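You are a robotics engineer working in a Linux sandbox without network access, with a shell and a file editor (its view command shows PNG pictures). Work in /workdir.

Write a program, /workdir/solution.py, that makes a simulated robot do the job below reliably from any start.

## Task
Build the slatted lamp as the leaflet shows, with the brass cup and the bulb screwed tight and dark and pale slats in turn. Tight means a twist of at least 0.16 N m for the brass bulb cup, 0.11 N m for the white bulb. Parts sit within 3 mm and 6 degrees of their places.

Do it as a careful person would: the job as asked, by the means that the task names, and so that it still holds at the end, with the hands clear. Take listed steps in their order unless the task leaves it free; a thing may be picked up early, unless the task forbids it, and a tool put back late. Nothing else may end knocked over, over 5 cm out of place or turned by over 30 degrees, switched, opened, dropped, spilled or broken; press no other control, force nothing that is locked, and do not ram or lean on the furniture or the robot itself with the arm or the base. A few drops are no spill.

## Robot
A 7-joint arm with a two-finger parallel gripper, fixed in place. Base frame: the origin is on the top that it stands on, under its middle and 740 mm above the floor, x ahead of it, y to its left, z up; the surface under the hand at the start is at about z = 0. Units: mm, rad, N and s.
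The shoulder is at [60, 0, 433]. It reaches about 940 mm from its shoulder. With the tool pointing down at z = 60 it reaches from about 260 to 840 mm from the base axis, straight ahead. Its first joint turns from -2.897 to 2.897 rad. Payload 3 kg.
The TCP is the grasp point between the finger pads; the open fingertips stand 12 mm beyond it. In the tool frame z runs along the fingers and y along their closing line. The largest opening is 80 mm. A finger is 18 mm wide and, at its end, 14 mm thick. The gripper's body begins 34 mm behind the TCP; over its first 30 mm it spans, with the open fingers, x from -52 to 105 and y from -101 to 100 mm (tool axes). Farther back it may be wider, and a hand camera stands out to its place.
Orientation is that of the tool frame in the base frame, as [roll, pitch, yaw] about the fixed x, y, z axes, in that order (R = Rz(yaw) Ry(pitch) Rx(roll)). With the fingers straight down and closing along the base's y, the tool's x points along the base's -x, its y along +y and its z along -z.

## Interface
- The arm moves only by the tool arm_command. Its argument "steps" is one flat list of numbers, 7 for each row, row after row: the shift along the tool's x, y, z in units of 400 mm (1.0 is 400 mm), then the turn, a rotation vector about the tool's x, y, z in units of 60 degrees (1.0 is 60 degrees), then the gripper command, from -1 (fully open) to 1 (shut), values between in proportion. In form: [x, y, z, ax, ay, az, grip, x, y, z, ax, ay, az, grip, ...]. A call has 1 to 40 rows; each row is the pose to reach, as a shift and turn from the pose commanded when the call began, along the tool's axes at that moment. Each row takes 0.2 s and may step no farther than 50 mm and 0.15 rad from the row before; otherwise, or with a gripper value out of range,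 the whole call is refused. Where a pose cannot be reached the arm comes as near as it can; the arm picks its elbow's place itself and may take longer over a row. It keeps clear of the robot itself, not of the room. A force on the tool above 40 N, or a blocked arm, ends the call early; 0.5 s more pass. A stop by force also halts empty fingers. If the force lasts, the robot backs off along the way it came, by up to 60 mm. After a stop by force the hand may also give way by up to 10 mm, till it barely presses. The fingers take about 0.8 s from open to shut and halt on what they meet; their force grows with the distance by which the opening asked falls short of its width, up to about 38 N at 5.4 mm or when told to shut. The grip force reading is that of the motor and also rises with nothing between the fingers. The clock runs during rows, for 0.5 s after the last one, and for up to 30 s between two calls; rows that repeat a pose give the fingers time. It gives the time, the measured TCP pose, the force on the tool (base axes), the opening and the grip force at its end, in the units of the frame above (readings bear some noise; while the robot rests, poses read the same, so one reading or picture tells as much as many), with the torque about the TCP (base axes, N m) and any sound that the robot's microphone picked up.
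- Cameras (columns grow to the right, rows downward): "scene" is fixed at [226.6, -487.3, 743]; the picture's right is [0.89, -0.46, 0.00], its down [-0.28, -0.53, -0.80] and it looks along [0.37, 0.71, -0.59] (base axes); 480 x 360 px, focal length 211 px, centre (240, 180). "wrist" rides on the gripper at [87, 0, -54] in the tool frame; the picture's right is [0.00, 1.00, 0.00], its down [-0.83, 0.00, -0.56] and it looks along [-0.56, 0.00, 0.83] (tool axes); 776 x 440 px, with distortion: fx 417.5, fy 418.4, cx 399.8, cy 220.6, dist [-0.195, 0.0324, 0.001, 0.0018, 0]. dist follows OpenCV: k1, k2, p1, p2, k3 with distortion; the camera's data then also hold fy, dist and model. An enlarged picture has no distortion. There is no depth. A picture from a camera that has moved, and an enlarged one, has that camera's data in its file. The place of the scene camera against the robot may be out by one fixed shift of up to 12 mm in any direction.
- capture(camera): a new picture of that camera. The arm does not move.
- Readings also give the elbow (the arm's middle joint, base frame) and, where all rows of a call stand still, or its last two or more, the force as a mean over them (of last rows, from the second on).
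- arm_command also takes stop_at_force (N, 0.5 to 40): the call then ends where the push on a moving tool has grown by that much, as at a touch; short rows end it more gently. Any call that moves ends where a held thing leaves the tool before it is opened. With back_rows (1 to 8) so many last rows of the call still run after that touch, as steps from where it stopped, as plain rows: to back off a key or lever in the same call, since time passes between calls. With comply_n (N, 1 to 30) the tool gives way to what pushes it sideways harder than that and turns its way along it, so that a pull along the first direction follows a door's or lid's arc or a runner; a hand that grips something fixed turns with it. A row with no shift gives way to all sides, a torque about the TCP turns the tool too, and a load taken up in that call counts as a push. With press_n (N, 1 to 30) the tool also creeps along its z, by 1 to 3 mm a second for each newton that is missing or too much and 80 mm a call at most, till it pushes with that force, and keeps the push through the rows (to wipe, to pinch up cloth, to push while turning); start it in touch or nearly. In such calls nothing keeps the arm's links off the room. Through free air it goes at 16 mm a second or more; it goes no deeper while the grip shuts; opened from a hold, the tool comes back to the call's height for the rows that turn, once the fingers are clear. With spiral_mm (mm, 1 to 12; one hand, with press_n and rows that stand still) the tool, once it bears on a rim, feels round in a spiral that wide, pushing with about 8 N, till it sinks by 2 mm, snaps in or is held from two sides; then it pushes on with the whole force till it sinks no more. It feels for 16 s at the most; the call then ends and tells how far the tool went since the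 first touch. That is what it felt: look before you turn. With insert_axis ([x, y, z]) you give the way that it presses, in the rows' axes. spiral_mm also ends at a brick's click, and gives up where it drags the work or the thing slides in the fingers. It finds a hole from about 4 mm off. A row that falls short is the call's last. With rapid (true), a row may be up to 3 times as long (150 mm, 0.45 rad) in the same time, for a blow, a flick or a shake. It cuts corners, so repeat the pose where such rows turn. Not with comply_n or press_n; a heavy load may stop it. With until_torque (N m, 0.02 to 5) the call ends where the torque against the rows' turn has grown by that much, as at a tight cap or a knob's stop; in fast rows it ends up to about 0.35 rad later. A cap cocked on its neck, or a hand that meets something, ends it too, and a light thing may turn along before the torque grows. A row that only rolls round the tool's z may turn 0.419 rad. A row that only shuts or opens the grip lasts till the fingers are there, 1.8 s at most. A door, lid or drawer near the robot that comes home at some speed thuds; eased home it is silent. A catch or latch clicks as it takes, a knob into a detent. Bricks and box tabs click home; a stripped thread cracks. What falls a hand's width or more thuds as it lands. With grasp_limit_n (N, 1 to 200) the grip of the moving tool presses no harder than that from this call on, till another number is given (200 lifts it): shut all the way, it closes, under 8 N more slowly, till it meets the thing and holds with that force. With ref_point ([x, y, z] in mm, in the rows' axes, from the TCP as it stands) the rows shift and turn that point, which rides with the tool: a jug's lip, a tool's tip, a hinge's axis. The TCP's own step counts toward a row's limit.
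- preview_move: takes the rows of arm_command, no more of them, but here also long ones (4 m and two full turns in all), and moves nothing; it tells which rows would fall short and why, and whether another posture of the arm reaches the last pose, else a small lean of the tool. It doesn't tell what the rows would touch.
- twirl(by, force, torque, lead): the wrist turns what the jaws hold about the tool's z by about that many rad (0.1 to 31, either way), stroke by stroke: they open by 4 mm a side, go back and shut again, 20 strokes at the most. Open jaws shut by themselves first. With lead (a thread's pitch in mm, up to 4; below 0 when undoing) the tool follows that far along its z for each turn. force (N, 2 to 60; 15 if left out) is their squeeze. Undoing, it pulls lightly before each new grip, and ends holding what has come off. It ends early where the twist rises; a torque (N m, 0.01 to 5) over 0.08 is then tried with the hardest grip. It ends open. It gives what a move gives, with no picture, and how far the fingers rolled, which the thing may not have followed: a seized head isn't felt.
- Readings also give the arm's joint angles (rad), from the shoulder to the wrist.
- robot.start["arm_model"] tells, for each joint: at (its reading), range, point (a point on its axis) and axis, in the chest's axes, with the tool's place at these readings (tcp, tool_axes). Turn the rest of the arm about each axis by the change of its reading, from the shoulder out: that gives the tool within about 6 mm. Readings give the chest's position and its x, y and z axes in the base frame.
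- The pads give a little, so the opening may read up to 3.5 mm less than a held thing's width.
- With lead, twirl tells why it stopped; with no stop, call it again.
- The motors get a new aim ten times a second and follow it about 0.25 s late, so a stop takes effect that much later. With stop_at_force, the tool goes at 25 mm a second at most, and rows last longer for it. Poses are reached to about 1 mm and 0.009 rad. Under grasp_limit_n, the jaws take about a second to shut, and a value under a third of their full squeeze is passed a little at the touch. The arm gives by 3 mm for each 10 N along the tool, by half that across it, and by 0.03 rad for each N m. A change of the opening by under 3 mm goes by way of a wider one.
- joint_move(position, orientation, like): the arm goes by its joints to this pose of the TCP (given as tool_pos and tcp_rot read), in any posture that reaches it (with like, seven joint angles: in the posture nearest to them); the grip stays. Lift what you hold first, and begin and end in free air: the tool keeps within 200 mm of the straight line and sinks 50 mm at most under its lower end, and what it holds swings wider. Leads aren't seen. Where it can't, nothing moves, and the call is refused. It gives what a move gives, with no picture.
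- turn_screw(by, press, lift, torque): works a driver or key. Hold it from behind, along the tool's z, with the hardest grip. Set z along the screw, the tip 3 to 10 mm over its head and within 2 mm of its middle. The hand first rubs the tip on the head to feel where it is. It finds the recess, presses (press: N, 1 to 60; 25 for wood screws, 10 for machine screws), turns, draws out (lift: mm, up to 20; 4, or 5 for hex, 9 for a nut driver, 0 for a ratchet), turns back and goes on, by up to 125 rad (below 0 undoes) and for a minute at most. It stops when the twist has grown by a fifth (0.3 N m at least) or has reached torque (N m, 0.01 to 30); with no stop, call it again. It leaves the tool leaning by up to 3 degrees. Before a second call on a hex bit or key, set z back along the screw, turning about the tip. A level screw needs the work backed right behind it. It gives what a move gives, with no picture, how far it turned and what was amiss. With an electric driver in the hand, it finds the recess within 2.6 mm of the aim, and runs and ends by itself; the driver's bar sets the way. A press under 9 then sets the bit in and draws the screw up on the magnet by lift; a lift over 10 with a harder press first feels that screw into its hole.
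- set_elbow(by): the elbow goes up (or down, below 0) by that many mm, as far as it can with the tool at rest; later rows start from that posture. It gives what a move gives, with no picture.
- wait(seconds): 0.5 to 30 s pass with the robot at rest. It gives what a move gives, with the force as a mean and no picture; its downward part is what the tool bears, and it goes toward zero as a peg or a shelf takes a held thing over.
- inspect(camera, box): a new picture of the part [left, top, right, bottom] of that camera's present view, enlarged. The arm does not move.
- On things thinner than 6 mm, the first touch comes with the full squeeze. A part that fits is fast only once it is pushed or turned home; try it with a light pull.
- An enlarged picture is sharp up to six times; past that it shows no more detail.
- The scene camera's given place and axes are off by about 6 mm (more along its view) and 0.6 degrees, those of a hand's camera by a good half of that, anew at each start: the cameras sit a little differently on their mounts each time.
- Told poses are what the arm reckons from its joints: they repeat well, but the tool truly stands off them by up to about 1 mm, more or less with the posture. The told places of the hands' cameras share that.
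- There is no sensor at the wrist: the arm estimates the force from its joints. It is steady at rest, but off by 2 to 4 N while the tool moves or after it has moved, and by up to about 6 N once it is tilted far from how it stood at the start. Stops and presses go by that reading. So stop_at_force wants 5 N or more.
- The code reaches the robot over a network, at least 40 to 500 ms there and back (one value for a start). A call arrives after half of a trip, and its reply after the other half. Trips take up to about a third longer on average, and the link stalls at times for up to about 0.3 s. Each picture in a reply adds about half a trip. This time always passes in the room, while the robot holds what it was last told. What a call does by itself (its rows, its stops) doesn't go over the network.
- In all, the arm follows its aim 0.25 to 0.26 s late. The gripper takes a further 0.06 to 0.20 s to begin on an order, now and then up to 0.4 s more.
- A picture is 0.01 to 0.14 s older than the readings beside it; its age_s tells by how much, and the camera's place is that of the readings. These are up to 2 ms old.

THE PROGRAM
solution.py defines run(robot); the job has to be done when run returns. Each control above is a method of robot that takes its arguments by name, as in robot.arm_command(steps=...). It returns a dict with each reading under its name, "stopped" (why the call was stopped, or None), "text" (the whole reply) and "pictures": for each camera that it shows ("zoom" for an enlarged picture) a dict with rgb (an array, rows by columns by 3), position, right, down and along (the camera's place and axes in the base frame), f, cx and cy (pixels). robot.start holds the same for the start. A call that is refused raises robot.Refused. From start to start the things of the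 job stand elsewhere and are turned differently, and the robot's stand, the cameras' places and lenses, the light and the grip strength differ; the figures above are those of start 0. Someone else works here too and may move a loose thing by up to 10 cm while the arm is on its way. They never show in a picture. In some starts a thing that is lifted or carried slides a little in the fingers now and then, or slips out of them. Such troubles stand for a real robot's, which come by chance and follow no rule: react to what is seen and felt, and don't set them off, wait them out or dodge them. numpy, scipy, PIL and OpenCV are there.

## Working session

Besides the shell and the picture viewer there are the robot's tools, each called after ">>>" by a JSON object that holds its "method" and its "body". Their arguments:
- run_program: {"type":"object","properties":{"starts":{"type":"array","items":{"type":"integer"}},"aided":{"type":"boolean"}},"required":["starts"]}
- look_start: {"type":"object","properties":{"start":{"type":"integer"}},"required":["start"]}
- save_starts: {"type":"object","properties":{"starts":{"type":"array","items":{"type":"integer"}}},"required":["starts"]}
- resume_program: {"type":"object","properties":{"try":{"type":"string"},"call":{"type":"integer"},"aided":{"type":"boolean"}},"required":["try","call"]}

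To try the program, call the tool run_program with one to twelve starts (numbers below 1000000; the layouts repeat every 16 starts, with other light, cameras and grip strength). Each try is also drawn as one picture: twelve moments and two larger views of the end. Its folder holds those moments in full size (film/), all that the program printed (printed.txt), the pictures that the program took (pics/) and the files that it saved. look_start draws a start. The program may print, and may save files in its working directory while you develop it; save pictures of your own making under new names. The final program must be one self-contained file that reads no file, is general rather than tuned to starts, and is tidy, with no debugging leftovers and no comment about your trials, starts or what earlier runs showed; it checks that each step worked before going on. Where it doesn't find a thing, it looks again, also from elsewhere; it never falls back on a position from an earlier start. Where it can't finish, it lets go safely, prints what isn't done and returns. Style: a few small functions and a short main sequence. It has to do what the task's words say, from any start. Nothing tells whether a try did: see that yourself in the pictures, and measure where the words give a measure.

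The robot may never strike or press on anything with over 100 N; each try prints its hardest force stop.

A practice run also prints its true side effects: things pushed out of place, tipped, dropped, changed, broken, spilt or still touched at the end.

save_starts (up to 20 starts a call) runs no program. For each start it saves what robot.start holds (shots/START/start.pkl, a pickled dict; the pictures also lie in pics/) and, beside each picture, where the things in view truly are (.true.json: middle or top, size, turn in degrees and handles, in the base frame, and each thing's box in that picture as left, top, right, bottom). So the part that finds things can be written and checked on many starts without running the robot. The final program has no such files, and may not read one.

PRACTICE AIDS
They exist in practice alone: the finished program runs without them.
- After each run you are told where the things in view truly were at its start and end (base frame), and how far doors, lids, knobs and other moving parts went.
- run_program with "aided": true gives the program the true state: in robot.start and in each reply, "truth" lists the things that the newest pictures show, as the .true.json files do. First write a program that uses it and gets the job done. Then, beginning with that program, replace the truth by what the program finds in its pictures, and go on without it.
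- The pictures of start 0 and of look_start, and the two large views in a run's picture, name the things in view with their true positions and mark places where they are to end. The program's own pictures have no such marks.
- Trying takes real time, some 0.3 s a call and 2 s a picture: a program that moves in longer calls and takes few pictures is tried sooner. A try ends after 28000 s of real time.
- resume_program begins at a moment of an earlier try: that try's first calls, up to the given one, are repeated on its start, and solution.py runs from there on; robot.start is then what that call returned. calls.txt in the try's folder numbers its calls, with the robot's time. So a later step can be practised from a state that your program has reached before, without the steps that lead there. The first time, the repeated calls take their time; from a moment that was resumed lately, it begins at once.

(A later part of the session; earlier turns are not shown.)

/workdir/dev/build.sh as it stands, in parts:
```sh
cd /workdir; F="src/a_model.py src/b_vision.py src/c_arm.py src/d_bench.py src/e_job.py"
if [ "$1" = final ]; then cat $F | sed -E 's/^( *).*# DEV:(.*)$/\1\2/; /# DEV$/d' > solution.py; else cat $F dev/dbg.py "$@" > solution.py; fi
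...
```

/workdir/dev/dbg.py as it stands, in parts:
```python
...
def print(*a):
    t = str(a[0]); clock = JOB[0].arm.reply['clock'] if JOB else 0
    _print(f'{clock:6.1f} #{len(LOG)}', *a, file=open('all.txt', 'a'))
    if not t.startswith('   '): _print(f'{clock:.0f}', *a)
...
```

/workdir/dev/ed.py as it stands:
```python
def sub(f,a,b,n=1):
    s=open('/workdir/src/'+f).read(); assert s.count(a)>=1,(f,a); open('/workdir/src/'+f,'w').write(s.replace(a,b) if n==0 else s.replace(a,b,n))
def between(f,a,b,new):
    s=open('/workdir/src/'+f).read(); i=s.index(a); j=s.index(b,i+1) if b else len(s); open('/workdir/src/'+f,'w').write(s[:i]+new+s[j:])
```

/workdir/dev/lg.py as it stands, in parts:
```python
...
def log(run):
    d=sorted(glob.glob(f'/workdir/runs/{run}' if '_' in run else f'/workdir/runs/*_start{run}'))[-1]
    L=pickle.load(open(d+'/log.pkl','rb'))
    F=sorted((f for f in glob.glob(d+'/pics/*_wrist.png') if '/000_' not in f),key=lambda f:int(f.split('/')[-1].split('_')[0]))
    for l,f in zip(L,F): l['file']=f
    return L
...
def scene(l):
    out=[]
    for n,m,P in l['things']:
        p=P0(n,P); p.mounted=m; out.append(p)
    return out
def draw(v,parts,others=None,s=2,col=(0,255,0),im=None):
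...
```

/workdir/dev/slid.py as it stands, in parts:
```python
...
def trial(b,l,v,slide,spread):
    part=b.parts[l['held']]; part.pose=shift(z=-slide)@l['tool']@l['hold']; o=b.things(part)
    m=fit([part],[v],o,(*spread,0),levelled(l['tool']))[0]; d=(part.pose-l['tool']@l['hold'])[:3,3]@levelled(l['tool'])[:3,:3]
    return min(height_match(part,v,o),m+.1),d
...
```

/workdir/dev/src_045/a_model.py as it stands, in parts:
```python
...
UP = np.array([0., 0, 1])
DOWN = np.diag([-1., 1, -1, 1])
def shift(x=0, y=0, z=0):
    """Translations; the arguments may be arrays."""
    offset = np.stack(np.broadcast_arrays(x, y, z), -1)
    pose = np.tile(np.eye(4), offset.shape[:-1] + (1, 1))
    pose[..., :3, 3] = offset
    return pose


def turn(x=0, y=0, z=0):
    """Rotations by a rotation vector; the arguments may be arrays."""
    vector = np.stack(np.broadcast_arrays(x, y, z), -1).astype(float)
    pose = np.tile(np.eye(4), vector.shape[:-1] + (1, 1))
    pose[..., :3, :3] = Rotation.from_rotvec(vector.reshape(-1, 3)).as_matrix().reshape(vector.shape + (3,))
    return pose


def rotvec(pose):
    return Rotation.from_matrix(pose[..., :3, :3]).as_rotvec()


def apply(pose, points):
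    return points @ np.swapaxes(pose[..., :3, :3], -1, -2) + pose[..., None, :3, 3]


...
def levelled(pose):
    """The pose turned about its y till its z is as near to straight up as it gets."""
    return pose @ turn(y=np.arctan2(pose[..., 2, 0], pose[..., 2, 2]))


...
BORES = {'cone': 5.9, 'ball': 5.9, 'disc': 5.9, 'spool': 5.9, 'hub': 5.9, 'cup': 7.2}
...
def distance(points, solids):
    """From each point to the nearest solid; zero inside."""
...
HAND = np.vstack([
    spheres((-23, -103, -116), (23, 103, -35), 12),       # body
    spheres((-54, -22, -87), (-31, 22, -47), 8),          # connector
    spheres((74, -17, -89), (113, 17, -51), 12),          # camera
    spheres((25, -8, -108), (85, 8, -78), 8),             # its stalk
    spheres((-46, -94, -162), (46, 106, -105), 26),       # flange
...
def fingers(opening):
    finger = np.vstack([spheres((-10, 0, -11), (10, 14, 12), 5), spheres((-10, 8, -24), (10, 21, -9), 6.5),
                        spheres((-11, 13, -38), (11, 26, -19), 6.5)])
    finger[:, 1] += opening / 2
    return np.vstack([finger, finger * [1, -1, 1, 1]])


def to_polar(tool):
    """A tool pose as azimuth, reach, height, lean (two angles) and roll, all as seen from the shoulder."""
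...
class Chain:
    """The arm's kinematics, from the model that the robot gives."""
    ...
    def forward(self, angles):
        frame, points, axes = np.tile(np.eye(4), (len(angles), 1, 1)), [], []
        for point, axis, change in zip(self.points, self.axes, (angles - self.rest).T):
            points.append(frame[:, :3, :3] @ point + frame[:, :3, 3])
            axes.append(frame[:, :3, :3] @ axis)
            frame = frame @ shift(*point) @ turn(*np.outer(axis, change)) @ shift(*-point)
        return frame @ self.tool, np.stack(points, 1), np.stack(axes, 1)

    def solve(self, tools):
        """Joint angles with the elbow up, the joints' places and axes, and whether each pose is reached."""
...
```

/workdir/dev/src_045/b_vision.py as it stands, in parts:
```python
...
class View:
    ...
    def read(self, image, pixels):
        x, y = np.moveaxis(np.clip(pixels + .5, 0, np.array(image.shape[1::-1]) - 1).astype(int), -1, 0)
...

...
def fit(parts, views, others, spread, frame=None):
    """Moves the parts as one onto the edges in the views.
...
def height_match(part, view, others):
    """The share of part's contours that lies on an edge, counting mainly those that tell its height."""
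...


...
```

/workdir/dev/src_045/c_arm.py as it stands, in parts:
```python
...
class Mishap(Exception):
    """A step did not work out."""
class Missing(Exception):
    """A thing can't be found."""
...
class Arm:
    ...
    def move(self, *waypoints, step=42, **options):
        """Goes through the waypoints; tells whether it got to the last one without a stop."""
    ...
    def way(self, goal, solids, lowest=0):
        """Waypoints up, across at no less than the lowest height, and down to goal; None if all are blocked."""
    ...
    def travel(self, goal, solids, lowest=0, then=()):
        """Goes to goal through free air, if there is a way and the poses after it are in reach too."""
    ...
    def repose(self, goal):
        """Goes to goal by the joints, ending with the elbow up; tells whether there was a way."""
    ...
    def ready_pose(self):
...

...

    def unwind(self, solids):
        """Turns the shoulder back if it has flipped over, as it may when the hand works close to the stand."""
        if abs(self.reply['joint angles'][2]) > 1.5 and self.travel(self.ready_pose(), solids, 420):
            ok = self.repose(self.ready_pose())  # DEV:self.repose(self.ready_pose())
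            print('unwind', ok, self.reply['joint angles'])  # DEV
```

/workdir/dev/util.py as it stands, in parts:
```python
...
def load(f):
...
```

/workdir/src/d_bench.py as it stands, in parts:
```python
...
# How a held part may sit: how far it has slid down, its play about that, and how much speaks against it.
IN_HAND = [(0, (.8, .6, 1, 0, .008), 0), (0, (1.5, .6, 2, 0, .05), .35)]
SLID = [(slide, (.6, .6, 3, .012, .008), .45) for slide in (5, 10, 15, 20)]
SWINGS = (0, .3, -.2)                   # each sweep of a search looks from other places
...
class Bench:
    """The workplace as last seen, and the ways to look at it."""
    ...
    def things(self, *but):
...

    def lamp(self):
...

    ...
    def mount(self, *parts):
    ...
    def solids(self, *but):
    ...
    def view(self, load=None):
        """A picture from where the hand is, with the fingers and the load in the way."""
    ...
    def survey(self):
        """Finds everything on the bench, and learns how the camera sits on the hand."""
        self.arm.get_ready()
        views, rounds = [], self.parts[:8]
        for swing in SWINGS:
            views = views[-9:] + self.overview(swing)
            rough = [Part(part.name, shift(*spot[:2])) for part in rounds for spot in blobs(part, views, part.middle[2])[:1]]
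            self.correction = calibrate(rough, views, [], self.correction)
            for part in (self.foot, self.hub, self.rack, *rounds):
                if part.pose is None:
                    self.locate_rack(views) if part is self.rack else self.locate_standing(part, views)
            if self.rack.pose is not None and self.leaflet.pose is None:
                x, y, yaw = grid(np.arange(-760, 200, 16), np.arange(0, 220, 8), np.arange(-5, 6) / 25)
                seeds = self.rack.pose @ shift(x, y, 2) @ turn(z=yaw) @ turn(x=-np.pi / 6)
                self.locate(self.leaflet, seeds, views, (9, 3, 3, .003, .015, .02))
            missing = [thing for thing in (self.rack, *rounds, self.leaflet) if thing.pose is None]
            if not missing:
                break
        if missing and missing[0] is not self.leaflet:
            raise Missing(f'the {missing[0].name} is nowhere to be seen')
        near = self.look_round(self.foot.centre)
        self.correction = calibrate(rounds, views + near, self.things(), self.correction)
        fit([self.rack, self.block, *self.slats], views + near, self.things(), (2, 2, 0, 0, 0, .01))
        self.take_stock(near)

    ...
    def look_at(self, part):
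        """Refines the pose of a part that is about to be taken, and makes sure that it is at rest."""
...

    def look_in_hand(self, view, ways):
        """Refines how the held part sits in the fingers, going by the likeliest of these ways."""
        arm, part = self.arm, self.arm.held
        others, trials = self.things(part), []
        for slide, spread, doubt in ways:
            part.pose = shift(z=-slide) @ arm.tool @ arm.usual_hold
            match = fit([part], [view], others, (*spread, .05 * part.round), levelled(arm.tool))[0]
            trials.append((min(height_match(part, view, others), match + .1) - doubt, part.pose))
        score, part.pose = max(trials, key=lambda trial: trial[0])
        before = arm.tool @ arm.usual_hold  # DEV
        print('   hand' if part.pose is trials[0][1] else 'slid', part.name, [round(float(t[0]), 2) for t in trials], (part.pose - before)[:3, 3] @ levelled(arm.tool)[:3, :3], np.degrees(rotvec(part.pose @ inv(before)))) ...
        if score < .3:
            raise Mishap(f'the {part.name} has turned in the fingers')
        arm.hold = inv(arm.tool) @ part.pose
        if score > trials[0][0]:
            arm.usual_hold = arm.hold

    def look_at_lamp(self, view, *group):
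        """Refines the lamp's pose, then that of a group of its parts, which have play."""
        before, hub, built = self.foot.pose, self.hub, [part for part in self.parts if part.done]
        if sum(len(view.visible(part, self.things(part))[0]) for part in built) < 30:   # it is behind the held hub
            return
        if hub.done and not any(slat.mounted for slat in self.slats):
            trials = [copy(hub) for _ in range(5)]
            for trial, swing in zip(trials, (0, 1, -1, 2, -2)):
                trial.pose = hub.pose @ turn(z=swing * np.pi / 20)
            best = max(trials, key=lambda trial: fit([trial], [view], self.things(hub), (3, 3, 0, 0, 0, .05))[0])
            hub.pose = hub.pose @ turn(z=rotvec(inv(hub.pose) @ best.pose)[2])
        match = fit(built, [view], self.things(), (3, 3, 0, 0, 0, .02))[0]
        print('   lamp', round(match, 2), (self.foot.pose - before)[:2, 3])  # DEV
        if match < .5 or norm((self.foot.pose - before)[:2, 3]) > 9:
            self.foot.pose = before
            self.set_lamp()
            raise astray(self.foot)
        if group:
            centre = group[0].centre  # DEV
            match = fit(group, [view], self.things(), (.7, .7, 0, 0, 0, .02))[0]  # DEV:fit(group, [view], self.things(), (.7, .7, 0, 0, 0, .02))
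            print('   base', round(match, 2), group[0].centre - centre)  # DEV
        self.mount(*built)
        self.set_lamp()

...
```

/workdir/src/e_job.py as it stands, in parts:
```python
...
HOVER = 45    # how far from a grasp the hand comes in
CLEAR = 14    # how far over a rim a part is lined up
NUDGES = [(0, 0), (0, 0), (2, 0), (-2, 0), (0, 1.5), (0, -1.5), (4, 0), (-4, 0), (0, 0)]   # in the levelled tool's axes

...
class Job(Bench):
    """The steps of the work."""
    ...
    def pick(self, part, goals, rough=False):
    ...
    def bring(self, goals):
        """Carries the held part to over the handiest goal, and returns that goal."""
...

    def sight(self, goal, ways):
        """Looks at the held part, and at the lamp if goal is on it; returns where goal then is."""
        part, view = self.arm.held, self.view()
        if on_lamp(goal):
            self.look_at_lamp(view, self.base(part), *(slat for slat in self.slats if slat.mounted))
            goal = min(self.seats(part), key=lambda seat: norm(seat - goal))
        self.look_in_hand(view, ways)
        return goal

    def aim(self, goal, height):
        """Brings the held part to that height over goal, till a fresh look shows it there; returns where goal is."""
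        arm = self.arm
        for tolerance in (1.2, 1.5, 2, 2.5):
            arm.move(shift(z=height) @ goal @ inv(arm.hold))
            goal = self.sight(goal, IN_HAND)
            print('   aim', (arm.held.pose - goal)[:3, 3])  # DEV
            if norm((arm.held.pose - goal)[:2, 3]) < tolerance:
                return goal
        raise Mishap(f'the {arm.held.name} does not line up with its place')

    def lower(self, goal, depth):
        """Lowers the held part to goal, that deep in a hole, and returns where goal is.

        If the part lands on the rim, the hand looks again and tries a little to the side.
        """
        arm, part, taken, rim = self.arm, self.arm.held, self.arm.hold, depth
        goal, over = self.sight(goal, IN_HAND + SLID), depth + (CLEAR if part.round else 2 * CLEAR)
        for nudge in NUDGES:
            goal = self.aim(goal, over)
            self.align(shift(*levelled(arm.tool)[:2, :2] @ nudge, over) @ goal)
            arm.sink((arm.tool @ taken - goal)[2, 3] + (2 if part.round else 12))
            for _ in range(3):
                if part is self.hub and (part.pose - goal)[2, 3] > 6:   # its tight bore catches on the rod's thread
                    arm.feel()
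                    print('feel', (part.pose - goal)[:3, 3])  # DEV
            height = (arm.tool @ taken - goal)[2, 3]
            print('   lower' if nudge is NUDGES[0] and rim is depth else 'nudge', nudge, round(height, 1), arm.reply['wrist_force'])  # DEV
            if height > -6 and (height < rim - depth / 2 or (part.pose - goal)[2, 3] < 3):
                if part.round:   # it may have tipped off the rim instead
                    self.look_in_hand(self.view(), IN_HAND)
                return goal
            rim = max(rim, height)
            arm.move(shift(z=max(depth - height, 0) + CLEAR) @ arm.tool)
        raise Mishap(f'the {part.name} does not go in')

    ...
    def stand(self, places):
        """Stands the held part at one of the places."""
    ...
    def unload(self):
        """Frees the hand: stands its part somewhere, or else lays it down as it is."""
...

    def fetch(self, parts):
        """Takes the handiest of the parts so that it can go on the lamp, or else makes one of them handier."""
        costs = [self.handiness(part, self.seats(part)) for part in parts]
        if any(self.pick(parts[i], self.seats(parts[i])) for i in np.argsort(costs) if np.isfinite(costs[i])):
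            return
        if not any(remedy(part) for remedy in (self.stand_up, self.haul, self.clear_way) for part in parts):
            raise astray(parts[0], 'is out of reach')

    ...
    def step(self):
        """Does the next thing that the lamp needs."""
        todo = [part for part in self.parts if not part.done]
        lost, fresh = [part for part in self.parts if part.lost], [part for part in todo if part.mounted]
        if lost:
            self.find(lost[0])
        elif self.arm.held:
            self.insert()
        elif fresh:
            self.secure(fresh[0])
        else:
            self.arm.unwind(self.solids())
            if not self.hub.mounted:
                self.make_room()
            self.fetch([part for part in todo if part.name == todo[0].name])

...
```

```bash
cd /workdir && cat > /tmp/e5.py <<'E'
exec(open('dev/ed.py').read())
between('c_arm.py',"    def unwind(",None,'''    def swings_freely(self, goal, solids):
        """Whether the hand is empty and keeps off the solids if it goes to goal by the joints."""
        angles = np.linspace(self.reply['joint angles'], self.chain.solve(goal[None])[0][0], 30)
        hand = np.vstack([HAND, fingers(self.reply['width'])])
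        return not self.held and (distance(apply(self.chain.forward(angles)[0], hand[:, :3]), solids) > hand[:, 3] + 5).all()

    def unwind(self, solids):
        """Turns shoulder and wrist back if they have flipped over, as they may when the hand works close to the stand."""
        flipped, ready = np.abs(self.reply['joint angles'])[[2, 4]].max() > 1.6, self.ready_pose()
        if flipped and (self.travel(ready, solids, 420) or self.swings_freely(ready, solids)):
            ok = self.repose(ready)  # DEV:self.repose(ready)
            print('unwind', ok, self.reply['joint angles'])  # DEV
''')
sub('d_bench.py',"""        for swing in SWINGS:
            part.pose, swept = last, False
""","""        self.arm.unwind(self.solids())
        for swing in SWINGS:
            part.pose, swept = last, False
""")
sub('e_job.py',"""    def fetch(self, parts):""",'''    def rake(self, part):
        """Draws a far-off part nearer with the corner of a slat in its bore; tells whether there was a way."""
        arm, (azimuth, reach, *_) = self.arm, to_polar(part.pose @ DOWN)
        if part.kind not in BORES or abs(part.pose[2, 2]) < .99 or reach < 800:
            return False
        hooks = shift(*part.centre[:2], part.height - 5) @ turn(z=azimuth) @ HOOKS
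        if not any(self.pick(slat, hooks) for slat in self.slats):
            return False
        hook, centre = self.bring(hooks), part.centre
        self.look_in_hand(self.view(), IN_HAND + SLID)
        self.look_at(part)
        tool, pull = shift(*part.centre - centre) @ hook @ inv(arm.hold), (780 - reach) * turn(z=azimuth)[:3, 0]
        arm.move(shift(z=CLEAR) @ tool)
        arm.move(tool, shift(*pull - 2 * UP) @ tool, step=5, stop_at_force=10)
        self.view()  # DEV
        arm.move(shift(z=HOVER) @ arm.tool)
        part.pose, part.lost = shift(*pull) @ part.pose, True
        self.unload()
        return True

    def fetch(self, parts):''')
sub('e_job.py',"(self.stand_up, self.haul, self.clear_way)","(self.stand_up, self.haul, self.rake, self.clear_way)")
sub('e_job.py',"NUDGES = ","""# A slat that leans towards the robot, either way round, with its lower corner just short of the origin.
HOOKS = shift(-2) @ turn(y=np.repeat([-.45, -.6, -.7], 2)) @ shift(9.4, 0, -1) @ turn(z=[0, np.pi] * 3)
NUDGES = """)
E
python3 /tmp/e5.py
cat > dev/mkres.py <<'E'
# mkres.py RUN n : harness that resumes RUN with the state logged at picture #n (1-based); prints the call number
import sys,pickle,base64,glob
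run,n=sys.argv[1],int(sys.argv[2]); l=pickle.load(open(f'/workdir/runs/{run}/log.pkl','rb'))[n-1]
calls=[c.split() for c in open(f'/workdir/runs/{run}/calls.txt')]; print('call',[c for c in calls if c[-1]=='capture'][n-1],l['clock'],l['held'])
S=pickle.load(open('/workdir/shots/0/start.pkl','rb'))
blob=base64.b64encode(pickle.dumps(([(a,b,None if c is None else c.tolist()) for a,b,c in l['things']],l['corr'].tolist(),{k:S[k] for k in ('arm_model','chest position')}))).decode()
open('/workdir/dev/res.py','w').write(f'''
import base64
_things,_corr,_model=pickle.loads(base64.b64decode("{blob}"))
_chain=Chain.__init__
Chain.__init__=lambda s,start:_chain(s,_model)
def survey(self):
    for p,(n,m,P) in zip([*self.parts,self.rack,self.block,self.leaflet],_things): p.pose=np.array(P); p.mounted=p.done=m
    self.mount(*self.lamp()); self.correction=np.array(_corr); self.arm.reply=self.robot.wait(seconds=.5); self.arm.opening=self.arm.reply['width']
Bench.survey=survey
_step=Job.step; _n=[0]
def step(self):
    _n[0]+=1
    if _n[0]>{sys.argv[3]}: raise Missing('harness end')
    _step(self)
Job.step=step
''')
E
python3 dev/mkres.py 045_start271 32 5; bash dev/build.sh dev/res.py
```

```text
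call ['121', '255.1', 's', 'capture'] 254.9 None
1617 solution.py
```

>>> {"method": "resume_program", "body": {"try": "runs/045_start271", "call": 121}}

```text
start 271: the program ran to its end; ended at 434 s after 84 calls; force stops 0; side effects: none; picture: runs/046_start271/film.png
truly, at the start (base frame, mm): weighted lamp foot middle [420.0, -254.0, 94.0], turned 12.0 degrees; walnut cone middle [562.0, -291.0, 14.0], turned -106.0 degrees; maple ball middle [345.0, -61.0, 20.0], turned -20.0 degrees; red disc middle [826.0, -323.0, 8.0], turned 36.0 degrees; cherry spool middle [563.0, -394.0, 16.0], turned 55.0 degrees; slotted hub middle [848.0, -183.0, 12.0], turned 25.0 degrees; walnut slat middle [310.0, -255.0, 62.0], turned 180.0 degrees; maple slat middle [190.0, -255.0, 62.0], turned 180.0 degrees; walnut slat middle [250.0, -325.0, 62.0], turned 180.0 degrees; maple slat middle [250.0, -255.0, 62.0], turned 180.0 degrees; walnut slat middle [130.0, -255.0, 62.0], turned 180.0 degrees; maple slat middle [310.0, -325.0, 62.0], turned 180.0 degrees; walnut slat middle [190.0, -325.0, 62.0], turned 180.0 degrees; maple slat middle [130.0, -325.0, 62.0], turned 180.0 degrees; brass bulb cup middle [663.0, -208.0, 24.0], turned 62.0 degrees; white bulb middle [613.0, -28.0, 40.0], turned 99.0 degrees
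truly, at the end (base frame, mm): weighted lamp foot middle [420.0, -254.0, 94.0], turned 12.0 degrees; walnut cone middle [420.0, -254.0, 48.0], turned -113.0 degrees; maple ball middle [420.0, -254.0, 81.0], turned -40.0 degrees; red disc middle [420.0, -254.0, 109.0], turned 115.0 degrees; cherry spool middle [563.0, -394.0, 16.0], turned 55.0 degrees; slotted hub middle [848.0, -183.0, 12.0], turned 25.0 degrees; walnut slat middle [310.0, -255.0, 62.0], turned 180.0 degrees; maple slat middle [190.0, -255.0, 62.0], turned 180.0 degrees; walnut slat middle [-52.0, -437.0, 58.0], turned 135.0 degrees; maple slat middle [250.0, -255.0, 62.0], turned 180.0 degrees; walnut slat middle [130.0, -255.0, 62.0], turned 180.0 degrees; maple slat middle [310.0, -325.0, 62.0], turned 180.0 degrees; walnut slat middle [190.0, -325.0, 62.0], turned 180.0 degrees; maple slat middle [130.0, -325.0, 62.0], turned 180.0 degrees; brass bulb cup middle [663.0, -208.0, 24.0], turned 62.0 degrees; white bulb middle [613.0, -28.0, 40.0], turned 99.0 degrees
432 harness end
433 Not in place: red disc, cherry spool, birch hub, brass cup, white bulb, walnut slat, walnut slat, walnut slat, walnut slat, maple slat, maple slat, maple slat, maple slat
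```

```bash
cd /workdir && cat runs/046_start271/all.txt | cut -c1-200; cat > /tmp/v.py <<'E'
exec(open('/workdir/dev/lg.py').read())
L=log(sys.argv[1]); I=[]
for n in map(int,sys.argv[2:]):
    l=L[n]; v=view(l); sc=scene(l)
    if l['held']: sc[l['held']].pose=l['tool']@l['hold']
    I.append(draw(v,[p for p in sc if p.pose is not None and not p.mounted][:15],s=1.3))
I+=[I[0]*0]*(len(I)%2)
cv2.imwrite('/workdir/dev/a.png',np.vstack([np.hstack(I[i:i+2]) for i in range(0,len(I),2)]))
E
cp /tmp/v.py dev/ov.py; python3 dev/ov.py 046_start271 1 2 3 4
```

```text
 256.6 #0    pick red disc False reach 800 tilt 0 w 59.7 0.1 q [-0.5  1.1  0.1  0.7 -0.1  1.3 -0.5]
 256.6 #0    pick red disc False reach 800 tilt 0 w 59.7 0.1 q [-0.5  1.1  0.1  0.7 -0.1  1.3 -0.5]
 287.3 #1    look walnut slat 1.0 [-0.2  0.  -0. ]
 292.6 #1    pick walnut slat True reach 376 tilt 0 w 7.4 29.8 q [-1.1  0.4 -0.   2.7 -0.   0.  -1. ]
 301.1 #2    hand walnut slat [1.0, 0.65, 0.51, 0.55, -0.02, -0.37] [-0.6 -0.6 -0.6] [0.1 0.2 0. ]
 301.1 #3    look red disc 0.94 [ 0.5  0.1 -0. ]
 320.2 #5    hand walnut slat [0.78, 0.63, 0.44, -0.03, 0.43, -0.15] [ 0.7 -0.5  0.3] [-0.  -0.3  0. ]
 321.7 #6    hand walnut slat [0.81, 0.44] [ 2.1 -0.5  1. ] [ 0.  -0.7  0. ]
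 321.7 #6    aim [ 1.7  0.  41. ]
 323.1 #7    hand walnut slat [0.52, 0.31] [ 0.2 -0.4  0.2] [-0.  -0.2 -0. ]
 323.1 #7    aim [-1.4  1.1 38.8]
 324.4 #8    hand walnut slat [0.68, 0.49] [-1.  -0.4 -0.2] [ 0.   0.3 -0. ]
 324.4 #8    aim [-1.8 -1.3 39.7]
 326.0 #9    hand walnut slat [1.0, 0.64] [ 2.6 -0.6  1.2] [ 0.  -0.8 -0. ]
 326.0 #9    aim [ 3.3  0.4 40.9]
 334.5 #9    stop stopped in row 2: touch; the commanded pose now lies on the row's line None False [-56.5, -434.1, 106.6] tilt 0 [0.5, 0.7, 0.4] 
 357.1 #13    locate red disc 0.54 (array([ 777.4, -316.3,   -0. ]), 0)
 357.1 #13    locate red disc 0.542 (array([ 777.3, -316.1,   16.3]), 179)
 357.1 #13    locate red disc 0.54 (array([ 777.3, -316.1,   16.2]), 179)
 384.4 #17    locate walnut slat 0 False
 384.4 #17    locate walnut slat 0.281 (array([ -52.9, -437.4,    0. ]), 0)
 384.4 #17    locate walnut slat 0.284 (array([ -53. , -437.4,    0. ]), 0)
 408.4 #18    look red disc 0.97 [ 0.6 -0.   0.1]
 414.3 #18    pick red disc True reach 784 tilt 8 w 48.8 30.4 q [-0.4  1.4 -0.1  0.9  0.1  0.7  0.3]
 420.4 #19    lamp 0.94 [0.5 0.3]
 420.4 #19    base 0.93 [-0.1 -0.   0. ]
 420.4 #19    hand red disc [0.98, 0.63, 0.53, -0.15, -0.21, -0.26] [ 0.1 -0.6  0. ] [ 0.1 -0.2 -0.8]
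 422.0 #20    lamp 0.96 [-0.2 -0.2]
 422.0 #20    base 0.96 [-0.2 -0.1  0. ]
 422.0 #20    hand red disc [0.98, 0.63] [-0.4 -0.6  0. ] [ 0.1 -0.1  1.3]
 422.0 #20    aim [ 0.3 -0.5 53.5]
 428.5 #20    lower (0, 0) -1.5 [2.2, 0.7, 0.0]
 428.5 #21    hand red disc [0.99, 0.64] [-0.3 -0.3 -0.2] [ 0.1 -0.2 -0.4]
 431.5 #21 harness end
 433.4 #21 Not in place: red disc, cherry spool, birch hub, brass cup, white bulb, walnut slat, walnut slat, walnut slat, walnut slat, maple slat, maple slat, maple slat, maple slat
```

View /workdir/dev/a.png

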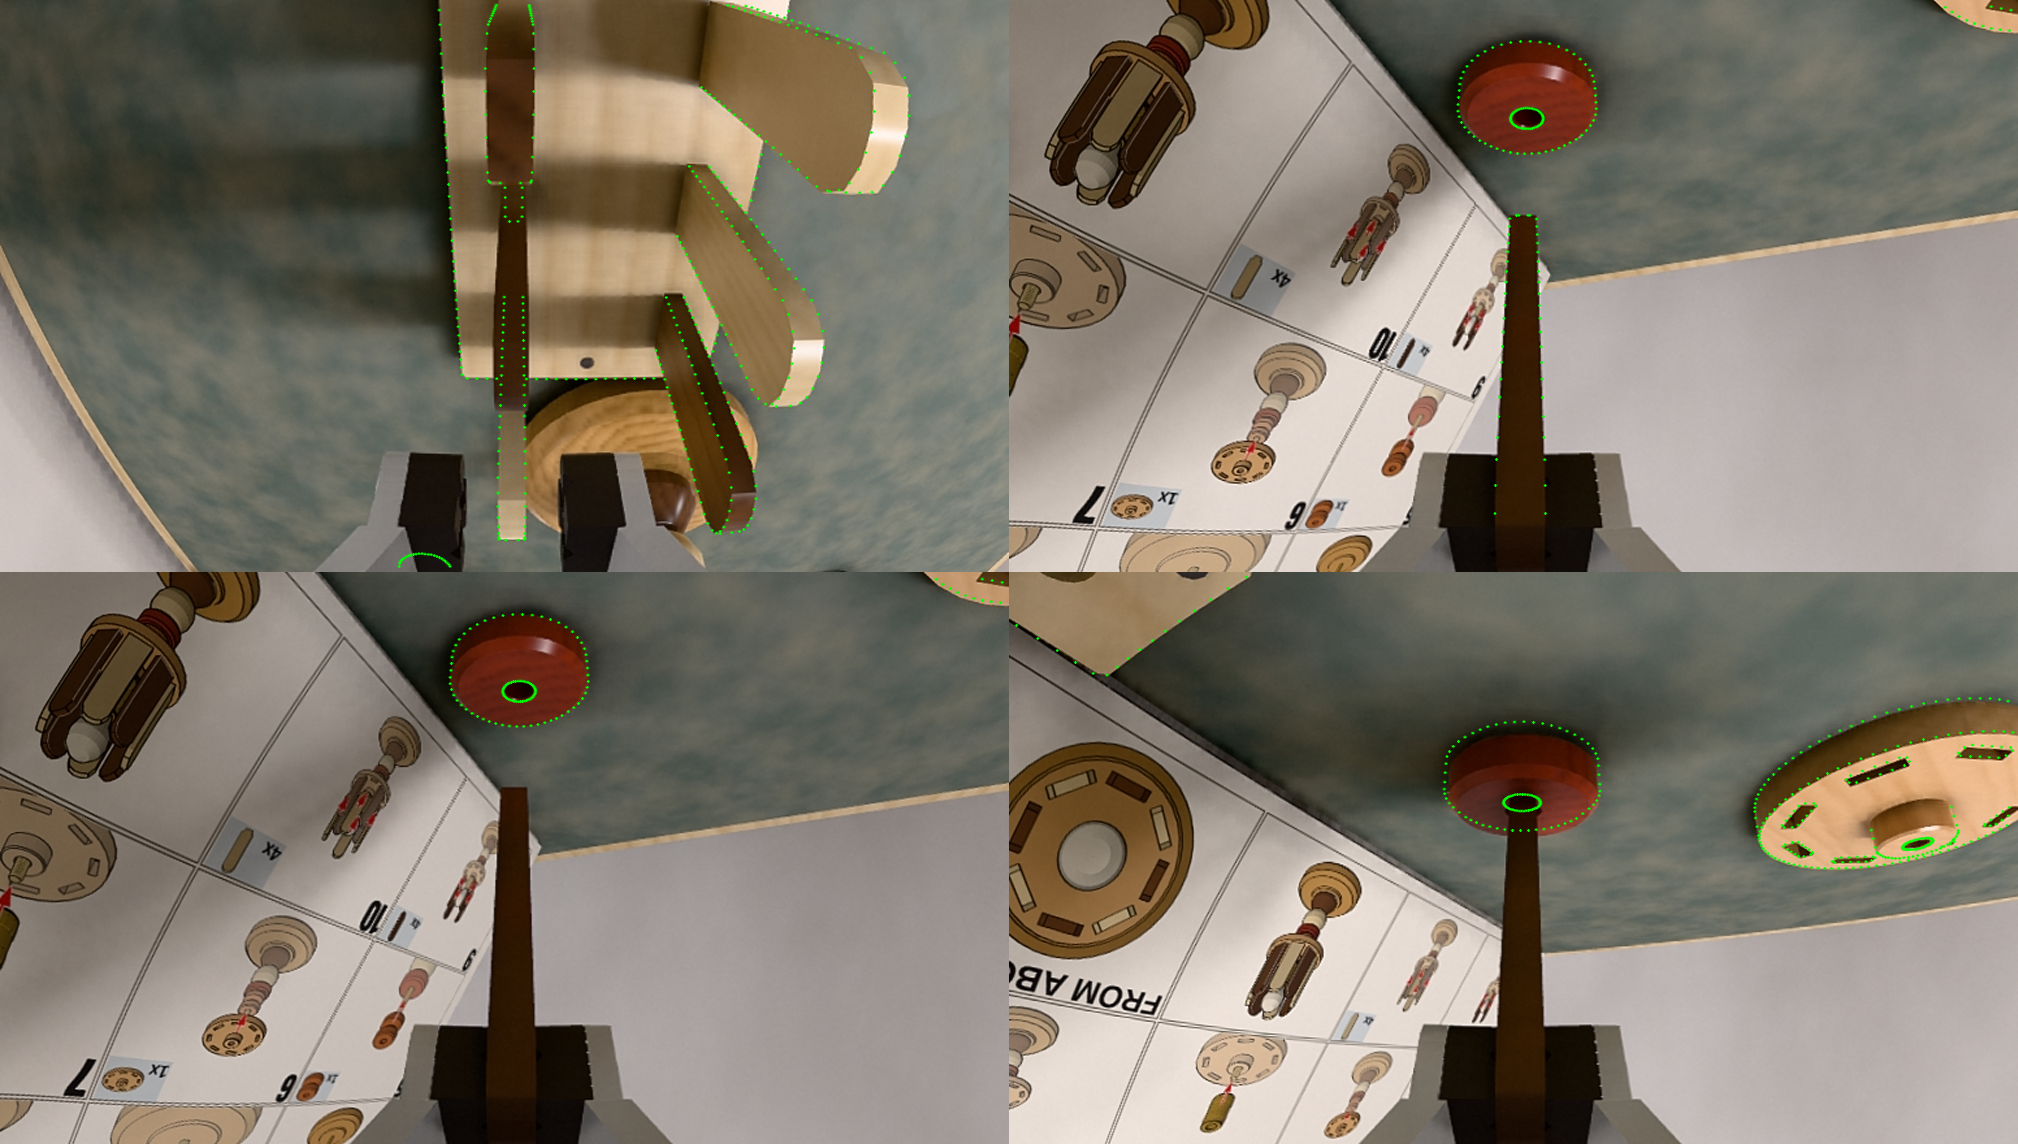

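```bash
cd /workdir && cat > /tmp/e6.py <<'E'
exec(open('dev/ed.py').read())
sub('e_job.py',"for tolerance in (1.2, 1.5, 2, 2.5):","for tolerance in (1.2, 1.5, 2.5, 4):")
sub('d_bench.py',"""IN_HAND = [(0, (.8, .6, 1, 0, .008), 0), (0, (1.5, .6, 2, 0, .05), .35)]
""","""STEADY, SWUNG = (0, (.8, .6, 1, 0, .008), 0), (0, (1.5, .6, 2, 0, .05), .35)
""")
between('d_bench.py','    def look_in_hand','    def look_at_lamp','''    def look_in_hand(self, view, *ways):
        """Refines how the held part sits in the fingers, going by the likeliest of these ways."""
        arm, part = self.arm, self.arm.held
        others, trials = self.things(part), []
        for slide, spread, doubt in ways:
            part.pose = shift(z=-slide) @ arm.tool @ arm.usual_hold
            match = fit([part], [view], others, (*spread, .05 * part.round), levelled(arm.tool))[0]
            trials.append((min(height_match(part, view, others), match + .1) - doubt, doubt, part.pose))
        score, doubt, part.pose = max(trials, key=lambda trial: trial[0])
        before = arm.tool @ arm.usual_hold  # DEV
        print('slid' if doubt else '   hand', part.name, [round(float(t[0]), 2) for t in trials], (part.pose - before)[:3, 3] @ levelled(arm.tool)[:3, :3], np.degrees(rotvec(part.pose @ inv(before))))  # DEV
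        if score < .3:
            raise Mishap(f'the {part.name} has turned in the fingers')
        arm.hold = inv(arm.tool) @ part.pose
        if doubt:
            arm.usual_hold = arm.hold

''')
sub('e_job.py',"def sight(self, goal, ways):","def sight(self, goal, *ways):")
sub('e_job.py',"self.look_in_hand(view, ways)","self.look_in_hand(view, *ways)")
sub('e_job.py',"self.sight(goal, IN_HAND)","self.sight(goal, STEADY, SWUNG)")
sub('e_job.py',"self.sight(goal, IN_HAND + SLID)","self.sight(goal, STEADY, SWUNG, *SLID)")
sub('e_job.py',"self.look_in_hand(self.view(), IN_HAND)","self.look_in_hand(self.view(), STEADY, SWUNG)")
sub('e_job.py',"self.look_in_hand(self.view(), IN_HAND + SLID)","self.look_in_hand(self.view(), STEADY, *SLID)")
sub('e_job.py',"""        part.pose, part.lost = shift(*pull) @ part.pose, True
""","""        part.pose, part.lost = shift(*pull) @ part.pose, True
        self.look_in_hand(self.view(), SWUNG)
""")
E
python3 /tmp/e6.py; grep -n IN_HAND src/*.py
cat > dev/mkres.py <<'E'
# mkres.py STEPS RUN:n ... : harness that resumes RUN with the state logged at picture #n (1-based), chosen by the clock
import sys,pickle,base64,glob
St={}
for a in sys.argv[2:]:
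    run,n,*t=a.split(':'); n=int(n); l=pickle.load(open(f'/workdir/runs/{run}/log.pkl','rb'))[n-1]
    calls=[c.split() for c in open(f'/workdir/runs/{run}/calls.txt')]; print(run,'call',[c for c in calls if c[-1]=='capture'][n-1],l['clock'],l['held'])
    St[float(t[0]) if t else l['clock']]=([(a,b,None if c is None else c.tolist()) for a,b,c in l['things']],l['corr'].tolist())
S=pickle.load(open('/workdir/shots/0/start.pkl','rb'))
blob=base64.b64encode(pickle.dumps((St,{k:S[k] for k in ('arm_model','chest position')}))).decode()
open('/workdir/dev/res.py','w').write(f'''
import base64
_St,_model=pickle.loads(base64.b64decode("{blob}"))
_chain=Chain.__init__
Chain.__init__=lambda s,start:_chain(s,_model)
def survey(self):
    self.arm.reply=self.robot.wait(seconds=.5); self.arm.opening=self.arm.reply['width']
    _things,_corr=_St[min(_St,key=lambda t:abs(t-self.arm.reply['clock']))]
    for p,(n,m,P) in zip([*self.parts,self.rack,self.block,self.leaflet],_things): p.pose=P and np.array(P); p.mounted=p.done=m
    self.mount(*self.lamp()); self.correction=np.array(_corr)
Bench.survey=survey
_step=Job.step; _n=[0]
def step(self):
    _n[0]+=1
    if _n[0]>{sys.argv[1]}: raise Missing('harness end')
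    _step(self)
Job.step=step
''')
E
python3 dev/mkres.py 4 042_start245:62 035_start208:40 045_start264:78:796; awk '$2>790 && $2<802' runs/045_start264/calls.txt; bash dev/build.sh dev/res.py
```

```text
042_start245 call ['303', '537.9', 's', 'capture'] 537.7 None
035_start208 call ['172', '319.7', 's', 'capture'] 319.5 None
045_start264 call ['652', '1124.4', 's', 'capture'] 1124.1 None
340 790.9 s arm_command
341 793.6 s arm_command
342 795.4 s arm_command
343 796.6 s arm_command
344 799.0 s arm_command
345 800.3 s set_elbow
346 800.9 s preview_move
347 801.9 s arm_command
1620 solution.py
```

>>> {"method": "resume_program", "body": {"try": "runs/042_start245", "call": 303}}

```text
start 245: the program ran to its end; ended at 675 s after 68 calls; force stops 0; side effects: none; picture: runs/047_start245/film.png
truly, at the start (base frame, mm): weighted lamp foot middle [421.0, -234.0, 94.0], turned -85.0 degrees; walnut cone middle [559.0, -230.0, 14.0], turned 173.0 degrees; maple ball middle [615.0, -122.0, 20.0], turned 106.0 degrees; red disc middle [285.0, -208.0, 8.0], turned -107.0 degrees; cherry spool middle [691.0, -182.0, 16.0], turned 65.0 degrees; slotted hub middle [827.0, -351.0, 12.0], turned 82.0 degrees; walnut slat middle [260.0, -305.0, 62.0], turned 180.0 degrees; maple slat middle [140.0, -305.0, 62.0], turned 180.0 degrees; walnut slat middle [200.0, -375.0, 62.0], turned 180.0 degrees; maple slat middle [200.0, -305.0, 62.0], turned 180.0 degrees; walnut slat middle [80.0, -305.0, 62.0], turned 180.0 degrees; maple slat middle [260.0, -375.0, 62.0], turned 180.0 degrees; walnut slat middle [140.0, -375.0, 62.0], turned 180.0 degrees; maple slat middle [80.0, -375.0, 62.0], turned 180.0 degrees; brass bulb cup middle [313.0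, -390.0, 24.0], turned 110.0 degrees; white bulb middle [550.0, -328.0, 40.0], turned -90.0 degrees
truly, at the end (base frame, mm): weighted lamp foot middle [421.0, -234.0, 94.0], turned -85.0 degrees; walnut cone middle [421.0, -234.0, 48.0], turned 159.0 degrees; maple ball middle [421.0, -234.0, 81.0], turned 76.0 degrees; red disc middle [421.0, -234.0, 109.0], turned -94.0 degrees; cherry spool middle [421.0, -234.0, 133.0], turned -157.0 degrees; slotted hub middle [863.0, -319.0, 12.0], turned 85.0 degrees; walnut slat middle [775.0, -282.0, 22.0], turned -22.0 degrees; maple slat middle [140.0, -305.0, 62.0], turned 180.0 degrees; walnut slat middle [200.0, -375.0, 62.0], turned 180.0 degrees; maple slat middle [200.0, -305.0, 62.0], turned 180.0 degrees; walnut slat middle [80.0, -305.0, 62.0], turned 180.0 degrees; maple slat middle [260.0, -375.0, 62.0], turned 180.0 degrees; walnut slat middle [140.0, -375.0, 62.0], turned 180.0 degrees; maple slat middle [80.0, -375.0, 62.0], turned 180.0 degrees; brass bulb cup middle [313.0, -390.0, 24.0], turned 110.0 degrees; white bulb middle [550.0, -328.0, 40.0], turned -90.0 degrees
581 slid walnut slat [0.65] [ 4.9 -0.2  7.7] [-1.7 -4.2  0. ]
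647 the walnut slat has left the fingers
648 stop stopped in row 2: the held thing left the tool; the commanded pose is  None False [828.7, -306.4, 182.9] tilt 19 [1.4, 0.6, 2.3] [-0.283, 1.094, -0.15, 1.101, 0.208, 0.637, -0.103]
667 harness end
675 Not in place: birch hub, brass cup, white bulb, walnut slat, walnut slat, walnut slat, walnut slat, maple slat, maple slat, maple slat, maple slat
```

>>> {"method": "resume_program", "body": {"try": "runs/035_start208", "call": 172}}

```text
start 208: the program ran to its end; ended at 457 s after 67 calls; force stops 0; side effects: none; picture: runs/048_start208/film.png
truly, at the start (base frame, mm): weighted lamp foot middle [337.0, 274.0, 94.0], turned 102.0 degrees; walnut cone middle [764.0, 421.0, 14.0], turned -52.0 degrees; maple ball middle [625.0, 89.0, 20.0], turned -80.0 degrees; red disc middle [543.0, 473.0, 8.0], turned -15.0 degrees; cherry spool middle [565.0, 263.0, 16.0], turned -47.0 degrees; slotted hub middle [664.0, 560.0, 12.0], turned 67.0 degrees; walnut slat middle [435.0, 145.0, 62.0], turned -135.0 degrees; maple slat middle [350.0, 60.0, 62.0], turned -135.0 degrees; walnut slat middle [442.0, 53.0, 62.0], turned -135.0 degrees; maple slat middle [392.0, 103.0, 62.0], turned -135.0 degrees; walnut slat middle [308.0, 18.0, 62.0], turned -135.0 degrees; maple slat middle [484.0, 96.0, 62.0], turned -135.0 degrees; walnut slat middle [400.0, 11.0, 62.0], turned -135.0 degrees; maple slat middle [357.0, -32.0, 62.0], turned -135.0 degrees; brass bulb cup middle [501.0, 47.0, 24.0], turned 69.0 degrees; white bulb middle [569.0, 380.0, 40.0], turned -139.0 degrees
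truly, at the end (base frame, mm): weighted lamp foot middle [337.0, 274.0, 94.0], turned 102.0 degrees; walnut cone middle [337.0, 273.0, 47.0], turned -67.0 degrees; maple ball middle [337.0, 274.0, 81.0], turned -51.0 degrees; slotted hub middle [336.0, 274.0, 161.0], turned 15.0 degrees; walnut slat middle [435.0, 145.0, 62.0], turned -135.0 degrees; maple slat middle [350.0, 60.0, 62.0], turned -135.0 degrees; walnut slat middle [443.0, 53.0, 62.0], turned -135.0 degrees; maple slat middle [392.0, 103.0, 62.0], turned -135.0 degrees; walnut slat middle [308.0, 18.0, 62.0], turned -135.0 degrees; maple slat middle [484.0, 96.0, 62.0], turned -135.0 degrees; walnut slat middle [400.0, 11.0, 62.0], turned -135.0 degrees; maple slat middle [357.0, -32.0, 62.0], turned -135.0 degrees; brass bulb cup middle [501.0, 47.0, 24.0], turned 69.0 degrees; white bulb middle [569.0, 380.0, 40.0], turned -139.0 degrees
364 slid walnut slat [0.63] [4.5 0.7 1.8] [ 1.4 -1.6 -0. ]
452 feel [-0.2  0.6 -0.8]
455 harness end
457 Not in place: birch hub, brass cup, white bulb, walnut slat, walnut slat, walnut slat, walnut slat, maple slat, maple slat, maple slat, maple slat
```

>>> {"method": "resume_program", "body": {"try": "runs/045_start264", "call": 343}}

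```text
start 264: the program ran to its end; ended at 878 s after 45 calls; force stops 0; side effects: none; picture: runs/049_start264/film.png
truly, at the start (base frame, mm): weighted lamp foot middle [353.0, -85.0, 94.0], turned 34.0 degrees; walnut cone middle [674.0, 43.0, 14.0], turned 164.0 degrees; maple ball middle [545.0, -238.0, 20.0], turned -108.0 degrees; red disc middle [711.0, -176.0, 8.0], turned 34.0 degrees; cherry spool middle [763.0, -285.0, 16.0], turned -39.0 degrees; slotted hub middle [852.0, -23.0, 12.0], turned -80.0 degrees; walnut slat middle [360.0, -205.0, 62.0], turned 180.0 degrees; maple slat middle [240.0, -205.0, 62.0], turned 180.0 degrees; walnut slat middle [300.0, -275.0, 62.0], turned 180.0 degrees; maple slat middle [300.0, -205.0, 62.0], turned 180.0 degrees; walnut slat middle [180.0, -205.0, 62.0], turned 180.0 degrees; maple slat middle [360.0, -275.0, 62.0], turned 180.0 degrees; walnut slat middle [240.0, -275.0, 62.0], turned 180.0 degrees; maple slat middle [180.0, -275.0, 62.0], turned 180.0 degrees; brass bulb cup middle [835.0, -200.0, 24.0], turned 133.0 degrees; white bulb middle [531.0, -120.0, 40.0], turned 101.0 degrees
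truly, at the end (base frame, mm): weighted lamp foot middle [435.0, 55.0, 94.0], turned 32.0 degrees; walnut cone middle [434.0, 55.0, 47.0], turned 173.0 degrees; maple ball middle [435.0, 55.0, 81.0], turned -73.0 degrees; red disc middle [435.0, 55.0, 109.0], turned 61.0 degrees; slotted hub middle [434.0, 55.0, 161.0], turned 29.0 degrees; walnut slat middle [412.0, 97.0, 207.0], turned -151.0 degrees; maple slat middle [240.0, -205.0, 62.0], turned 180.0 degrees; walnut slat middle [458.0, 13.0, 207.0], turned -151.0 degrees; maple slat middle [300.0, -205.0, 62.0], turned 180.0 degrees; walnut slat middle [392.0, 32.0, 207.0], turned -61.0 degrees; maple slat middle [361.0, -275.0, 62.0], turned -180.0 degrees; walnut slat middle [476.0, 78.0, 207.0], turned -61.0 degrees; maple slat middle [180.0, -275.0, 62.0], turned 180.0 degrees; brass bulb cup middle [435.0, 55.0, 196.0], turned -134.0 degrees; white bulb middle [435.0, 55.0, 237.0], turned 122.0 degrees
806 unwind True [-0.979, -0.606, -0.009, 2.599, -0.009, 1.147, 0.01]
860 harness end
878 Not in place: maple slat, maple slat, maple slat, maple slat
```

```bash
cd /workdir; cat runs/047_start245/all.txt | cut -c1-200; echo; cat runs/048_start208/all.txt | cut -c1-160 | head -22; python3 dev/ov.py 047_start245 2 3 4 14 15 16
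```

```text
 539.2 #0    pick birch hub False reach 748 tilt 14 w 42.2 0.0 q [-0.3  0.7 -0.   1.6 -0.   0.6  0.2]
 539.2 #0    pick birch hub False reach 748 tilt 14 w 42.2 0.0 q [-0.3  0.7 -0.   1.6 -0.   0.6  0.2]
 555.9 #1    look walnut slat 0.98 [-0.3  0.2 -0. ]
 560.7 #1    pick walnut slat True reach 365 tilt 0 w 7.4 42.0 q [-0.9  0.4 -0.   2.8  0.3  0.  -1.2]
 570.2 #2    hand walnut slat [1.0, 0.55, 0.36, -0.0, -0.4] [-0.4 -0.4  0. ] [-0. -0.  0.]
 570.2 #3    look birch hub 0.95 [-0.1  0.2  0.3]
 581.1 #5 slid walnut slat [0.65] [ 4.9 -0.2  7.7] [-1.7 -4.2  0. ]
 588.5 #6    hand walnut slat [0.82, 0.47, 0.35, 0.02, 0.42, 0.42] [-0.7  0.5 -0.2] [-0.   0.1 -0. ]
 589.6 #7    hand walnut slat [0.85, 0.24] [-0.6 -0.2  0.2] [0. 0. 0.]
 589.6 #7    aim [ 0.2  0.1 40.8]
 593.2 #7    stop stopped in row 13: touch; the commanded pose now lies on the row's lin None False [259.9, -306.7, 110.8] tilt 5 [0.1, -0.3, 1.9] 
 593.2 #7    lower (0, 0) 2.5 [0.1, -0.3, 1.9]
 611.0 #11    locate birch hub 0.31 (array([ 862.9, -319.9,    0. ]), 0)
 611.0 #11    locate birch hub 0.31 (array([ 862.8, -319.8,    0.3]), 0)
 611.0 #11    locate birch hub 0.313 (array([ 862.8, -319.8,    0.3]), 0)
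 611.0 #11    pick birch hub False reach 731 tilt 14 w 16.6 0.0 q [ 0.3  0.9 -0.6  1.4  0.2  0.9  1.4]
 611.0 #11    pick birch hub False reach 731 tilt 14 w 16.6 0.0 q [ 0.3  0.9 -0.6  1.4  0.2  0.9  1.4]
 634.4 #12    look walnut slat 0.98 [ 0.4  0.3 -0. ]
 639.1 #12    pick walnut slat True reach 366 tilt 8 w 7.4 41.8 q [-0.6  0.4 -0.3  2.7 -0.   0.2 -0.9]
 647.1 #12 the walnut slat has left the fingers
 648.0 #12 stop stopped in row 2: the held thing left the tool; the commanded pose is  None False [828.7, -306.4, 182.9] tilt 19 [1.4, 0.6, 2.3] [-0.283, 1.094, -0.15, 1.101, 0.208, 0.637, -0.103]
 666.7 #16    locate walnut slat 0.001 (array([ 820.5, -318.1,   -0.7]), 2)
 666.7 #16    locate walnut slat 0.271 (array([ 826.7, -305.6,   29.9]), 98)
 666.7 #16    locate walnut slat 0.299 (array([ 826.7, -305.5,   29.9]), 99)
 666.7 #16 harness end
 674.6 #16 Not in place: birch hub, brass cup, white bulb, walnut slat, walnut slat, walnut slat, walnut slat, maple slat, maple slat, maple slat, maple slat

 321.1 #0    pick birch hub False reach 761 tilt 14 w 42.3 0.2 q [ 1.   0.8 -0.2  1.4 -0.1  0.8  1. ]
 321.1 #0    pick birch hub False reach 761 tilt 14 w 42.3 0.2 q [ 1.   0.8 -0.2  1.4 -0.1  0.8  1. ]
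 340.5 #1    look walnut slat 1.0 [-0.4 -0.5 -0. ]
 345.5 #1    pick walnut slat True reach 384 tilt 0 w 7.6 28.0 q [ 0.3  0.4 -0.1  2.7  0.4  0.1 -1. ]
 353.8 #2    hand walnut slat [1.0, 0.55, 0.55, 0.22, 0.3] [ 0.1  0.3 -1.1] [-0.  0. -0.]
 353.8 #3    look birch hub 0.93 [ 0.5  0.4 -0.7]
 363.5 #5 slid walnut slat [0.63] [4.5 0.7 1.8] [ 1.4 -1.6 -0. ]
 371.3 #6    hand walnut slat [0.87, 0.52, 0.38, 0.13, -0.04, 0.4] [ 2.5 -0.2 -0.4] [ 0.6 -0.6  0. ]
 372.6 #7    hand walnut slat [0.87, 0.59] [ 2.2 -0.1 -0.6] [ 0.5 -0.5 -0. ]
 372.6 #7    aim [ 0.4  0.7 40.4]
 379.1 #7    stop stopped in row 14: touch; the commanded pose now lies on the row's lin None False [441.2, 51.2, 111.0] tilt 3 [-1.5, 0.6, 0.2] 
 379.1 #7    lower (0, 0) -0.4 [-1.5, 0.6, 0.2]
 406.4 #11    locate birch hub 0.324 (array([662.6, 507.8,   0. ]), 0)
 406.4 #11    locate birch hub 0.326 (array([662.6, 507.8,  -0.1]), 0)
 406.4 #11    locate birch hub 0.326 (array([662.6, 507.8,  -0. ]), 0)
 430.4 #12    look birch hub 0.94 [-0.1 -0.1 -0.7]
 436.1 #12    pick birch hub True reach 788 tilt 8 w 30.1 28.0 q [ 0.5  1.5  0.4  0.7 -0.6  0.9 -2.1]
 442.4 #13    lamp 0.98 [ 0.1 -0.2]
 442.4 #13    base 1.0 [ 0.  -0.1  0. ]
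 442.4 #13    hand birch hub [0.97, 0.62, 0.52, 0.52, -0.11, -0.14] [-0.6  0.2  0.3] [ 0.   0.  -2.2]
 444.0 #14    lamp 1.0 [-0.  -0.1]
 444.0 #14    base 1.0 [ 0.  -0.1  0. ]Traceback (most recent call last):
  File "/workdir/dev/ov.py", line 4, in <module>
    l=L[n]; v=view(l); sc=scene(l)
      ~^^^
IndexError: list index out of range
```

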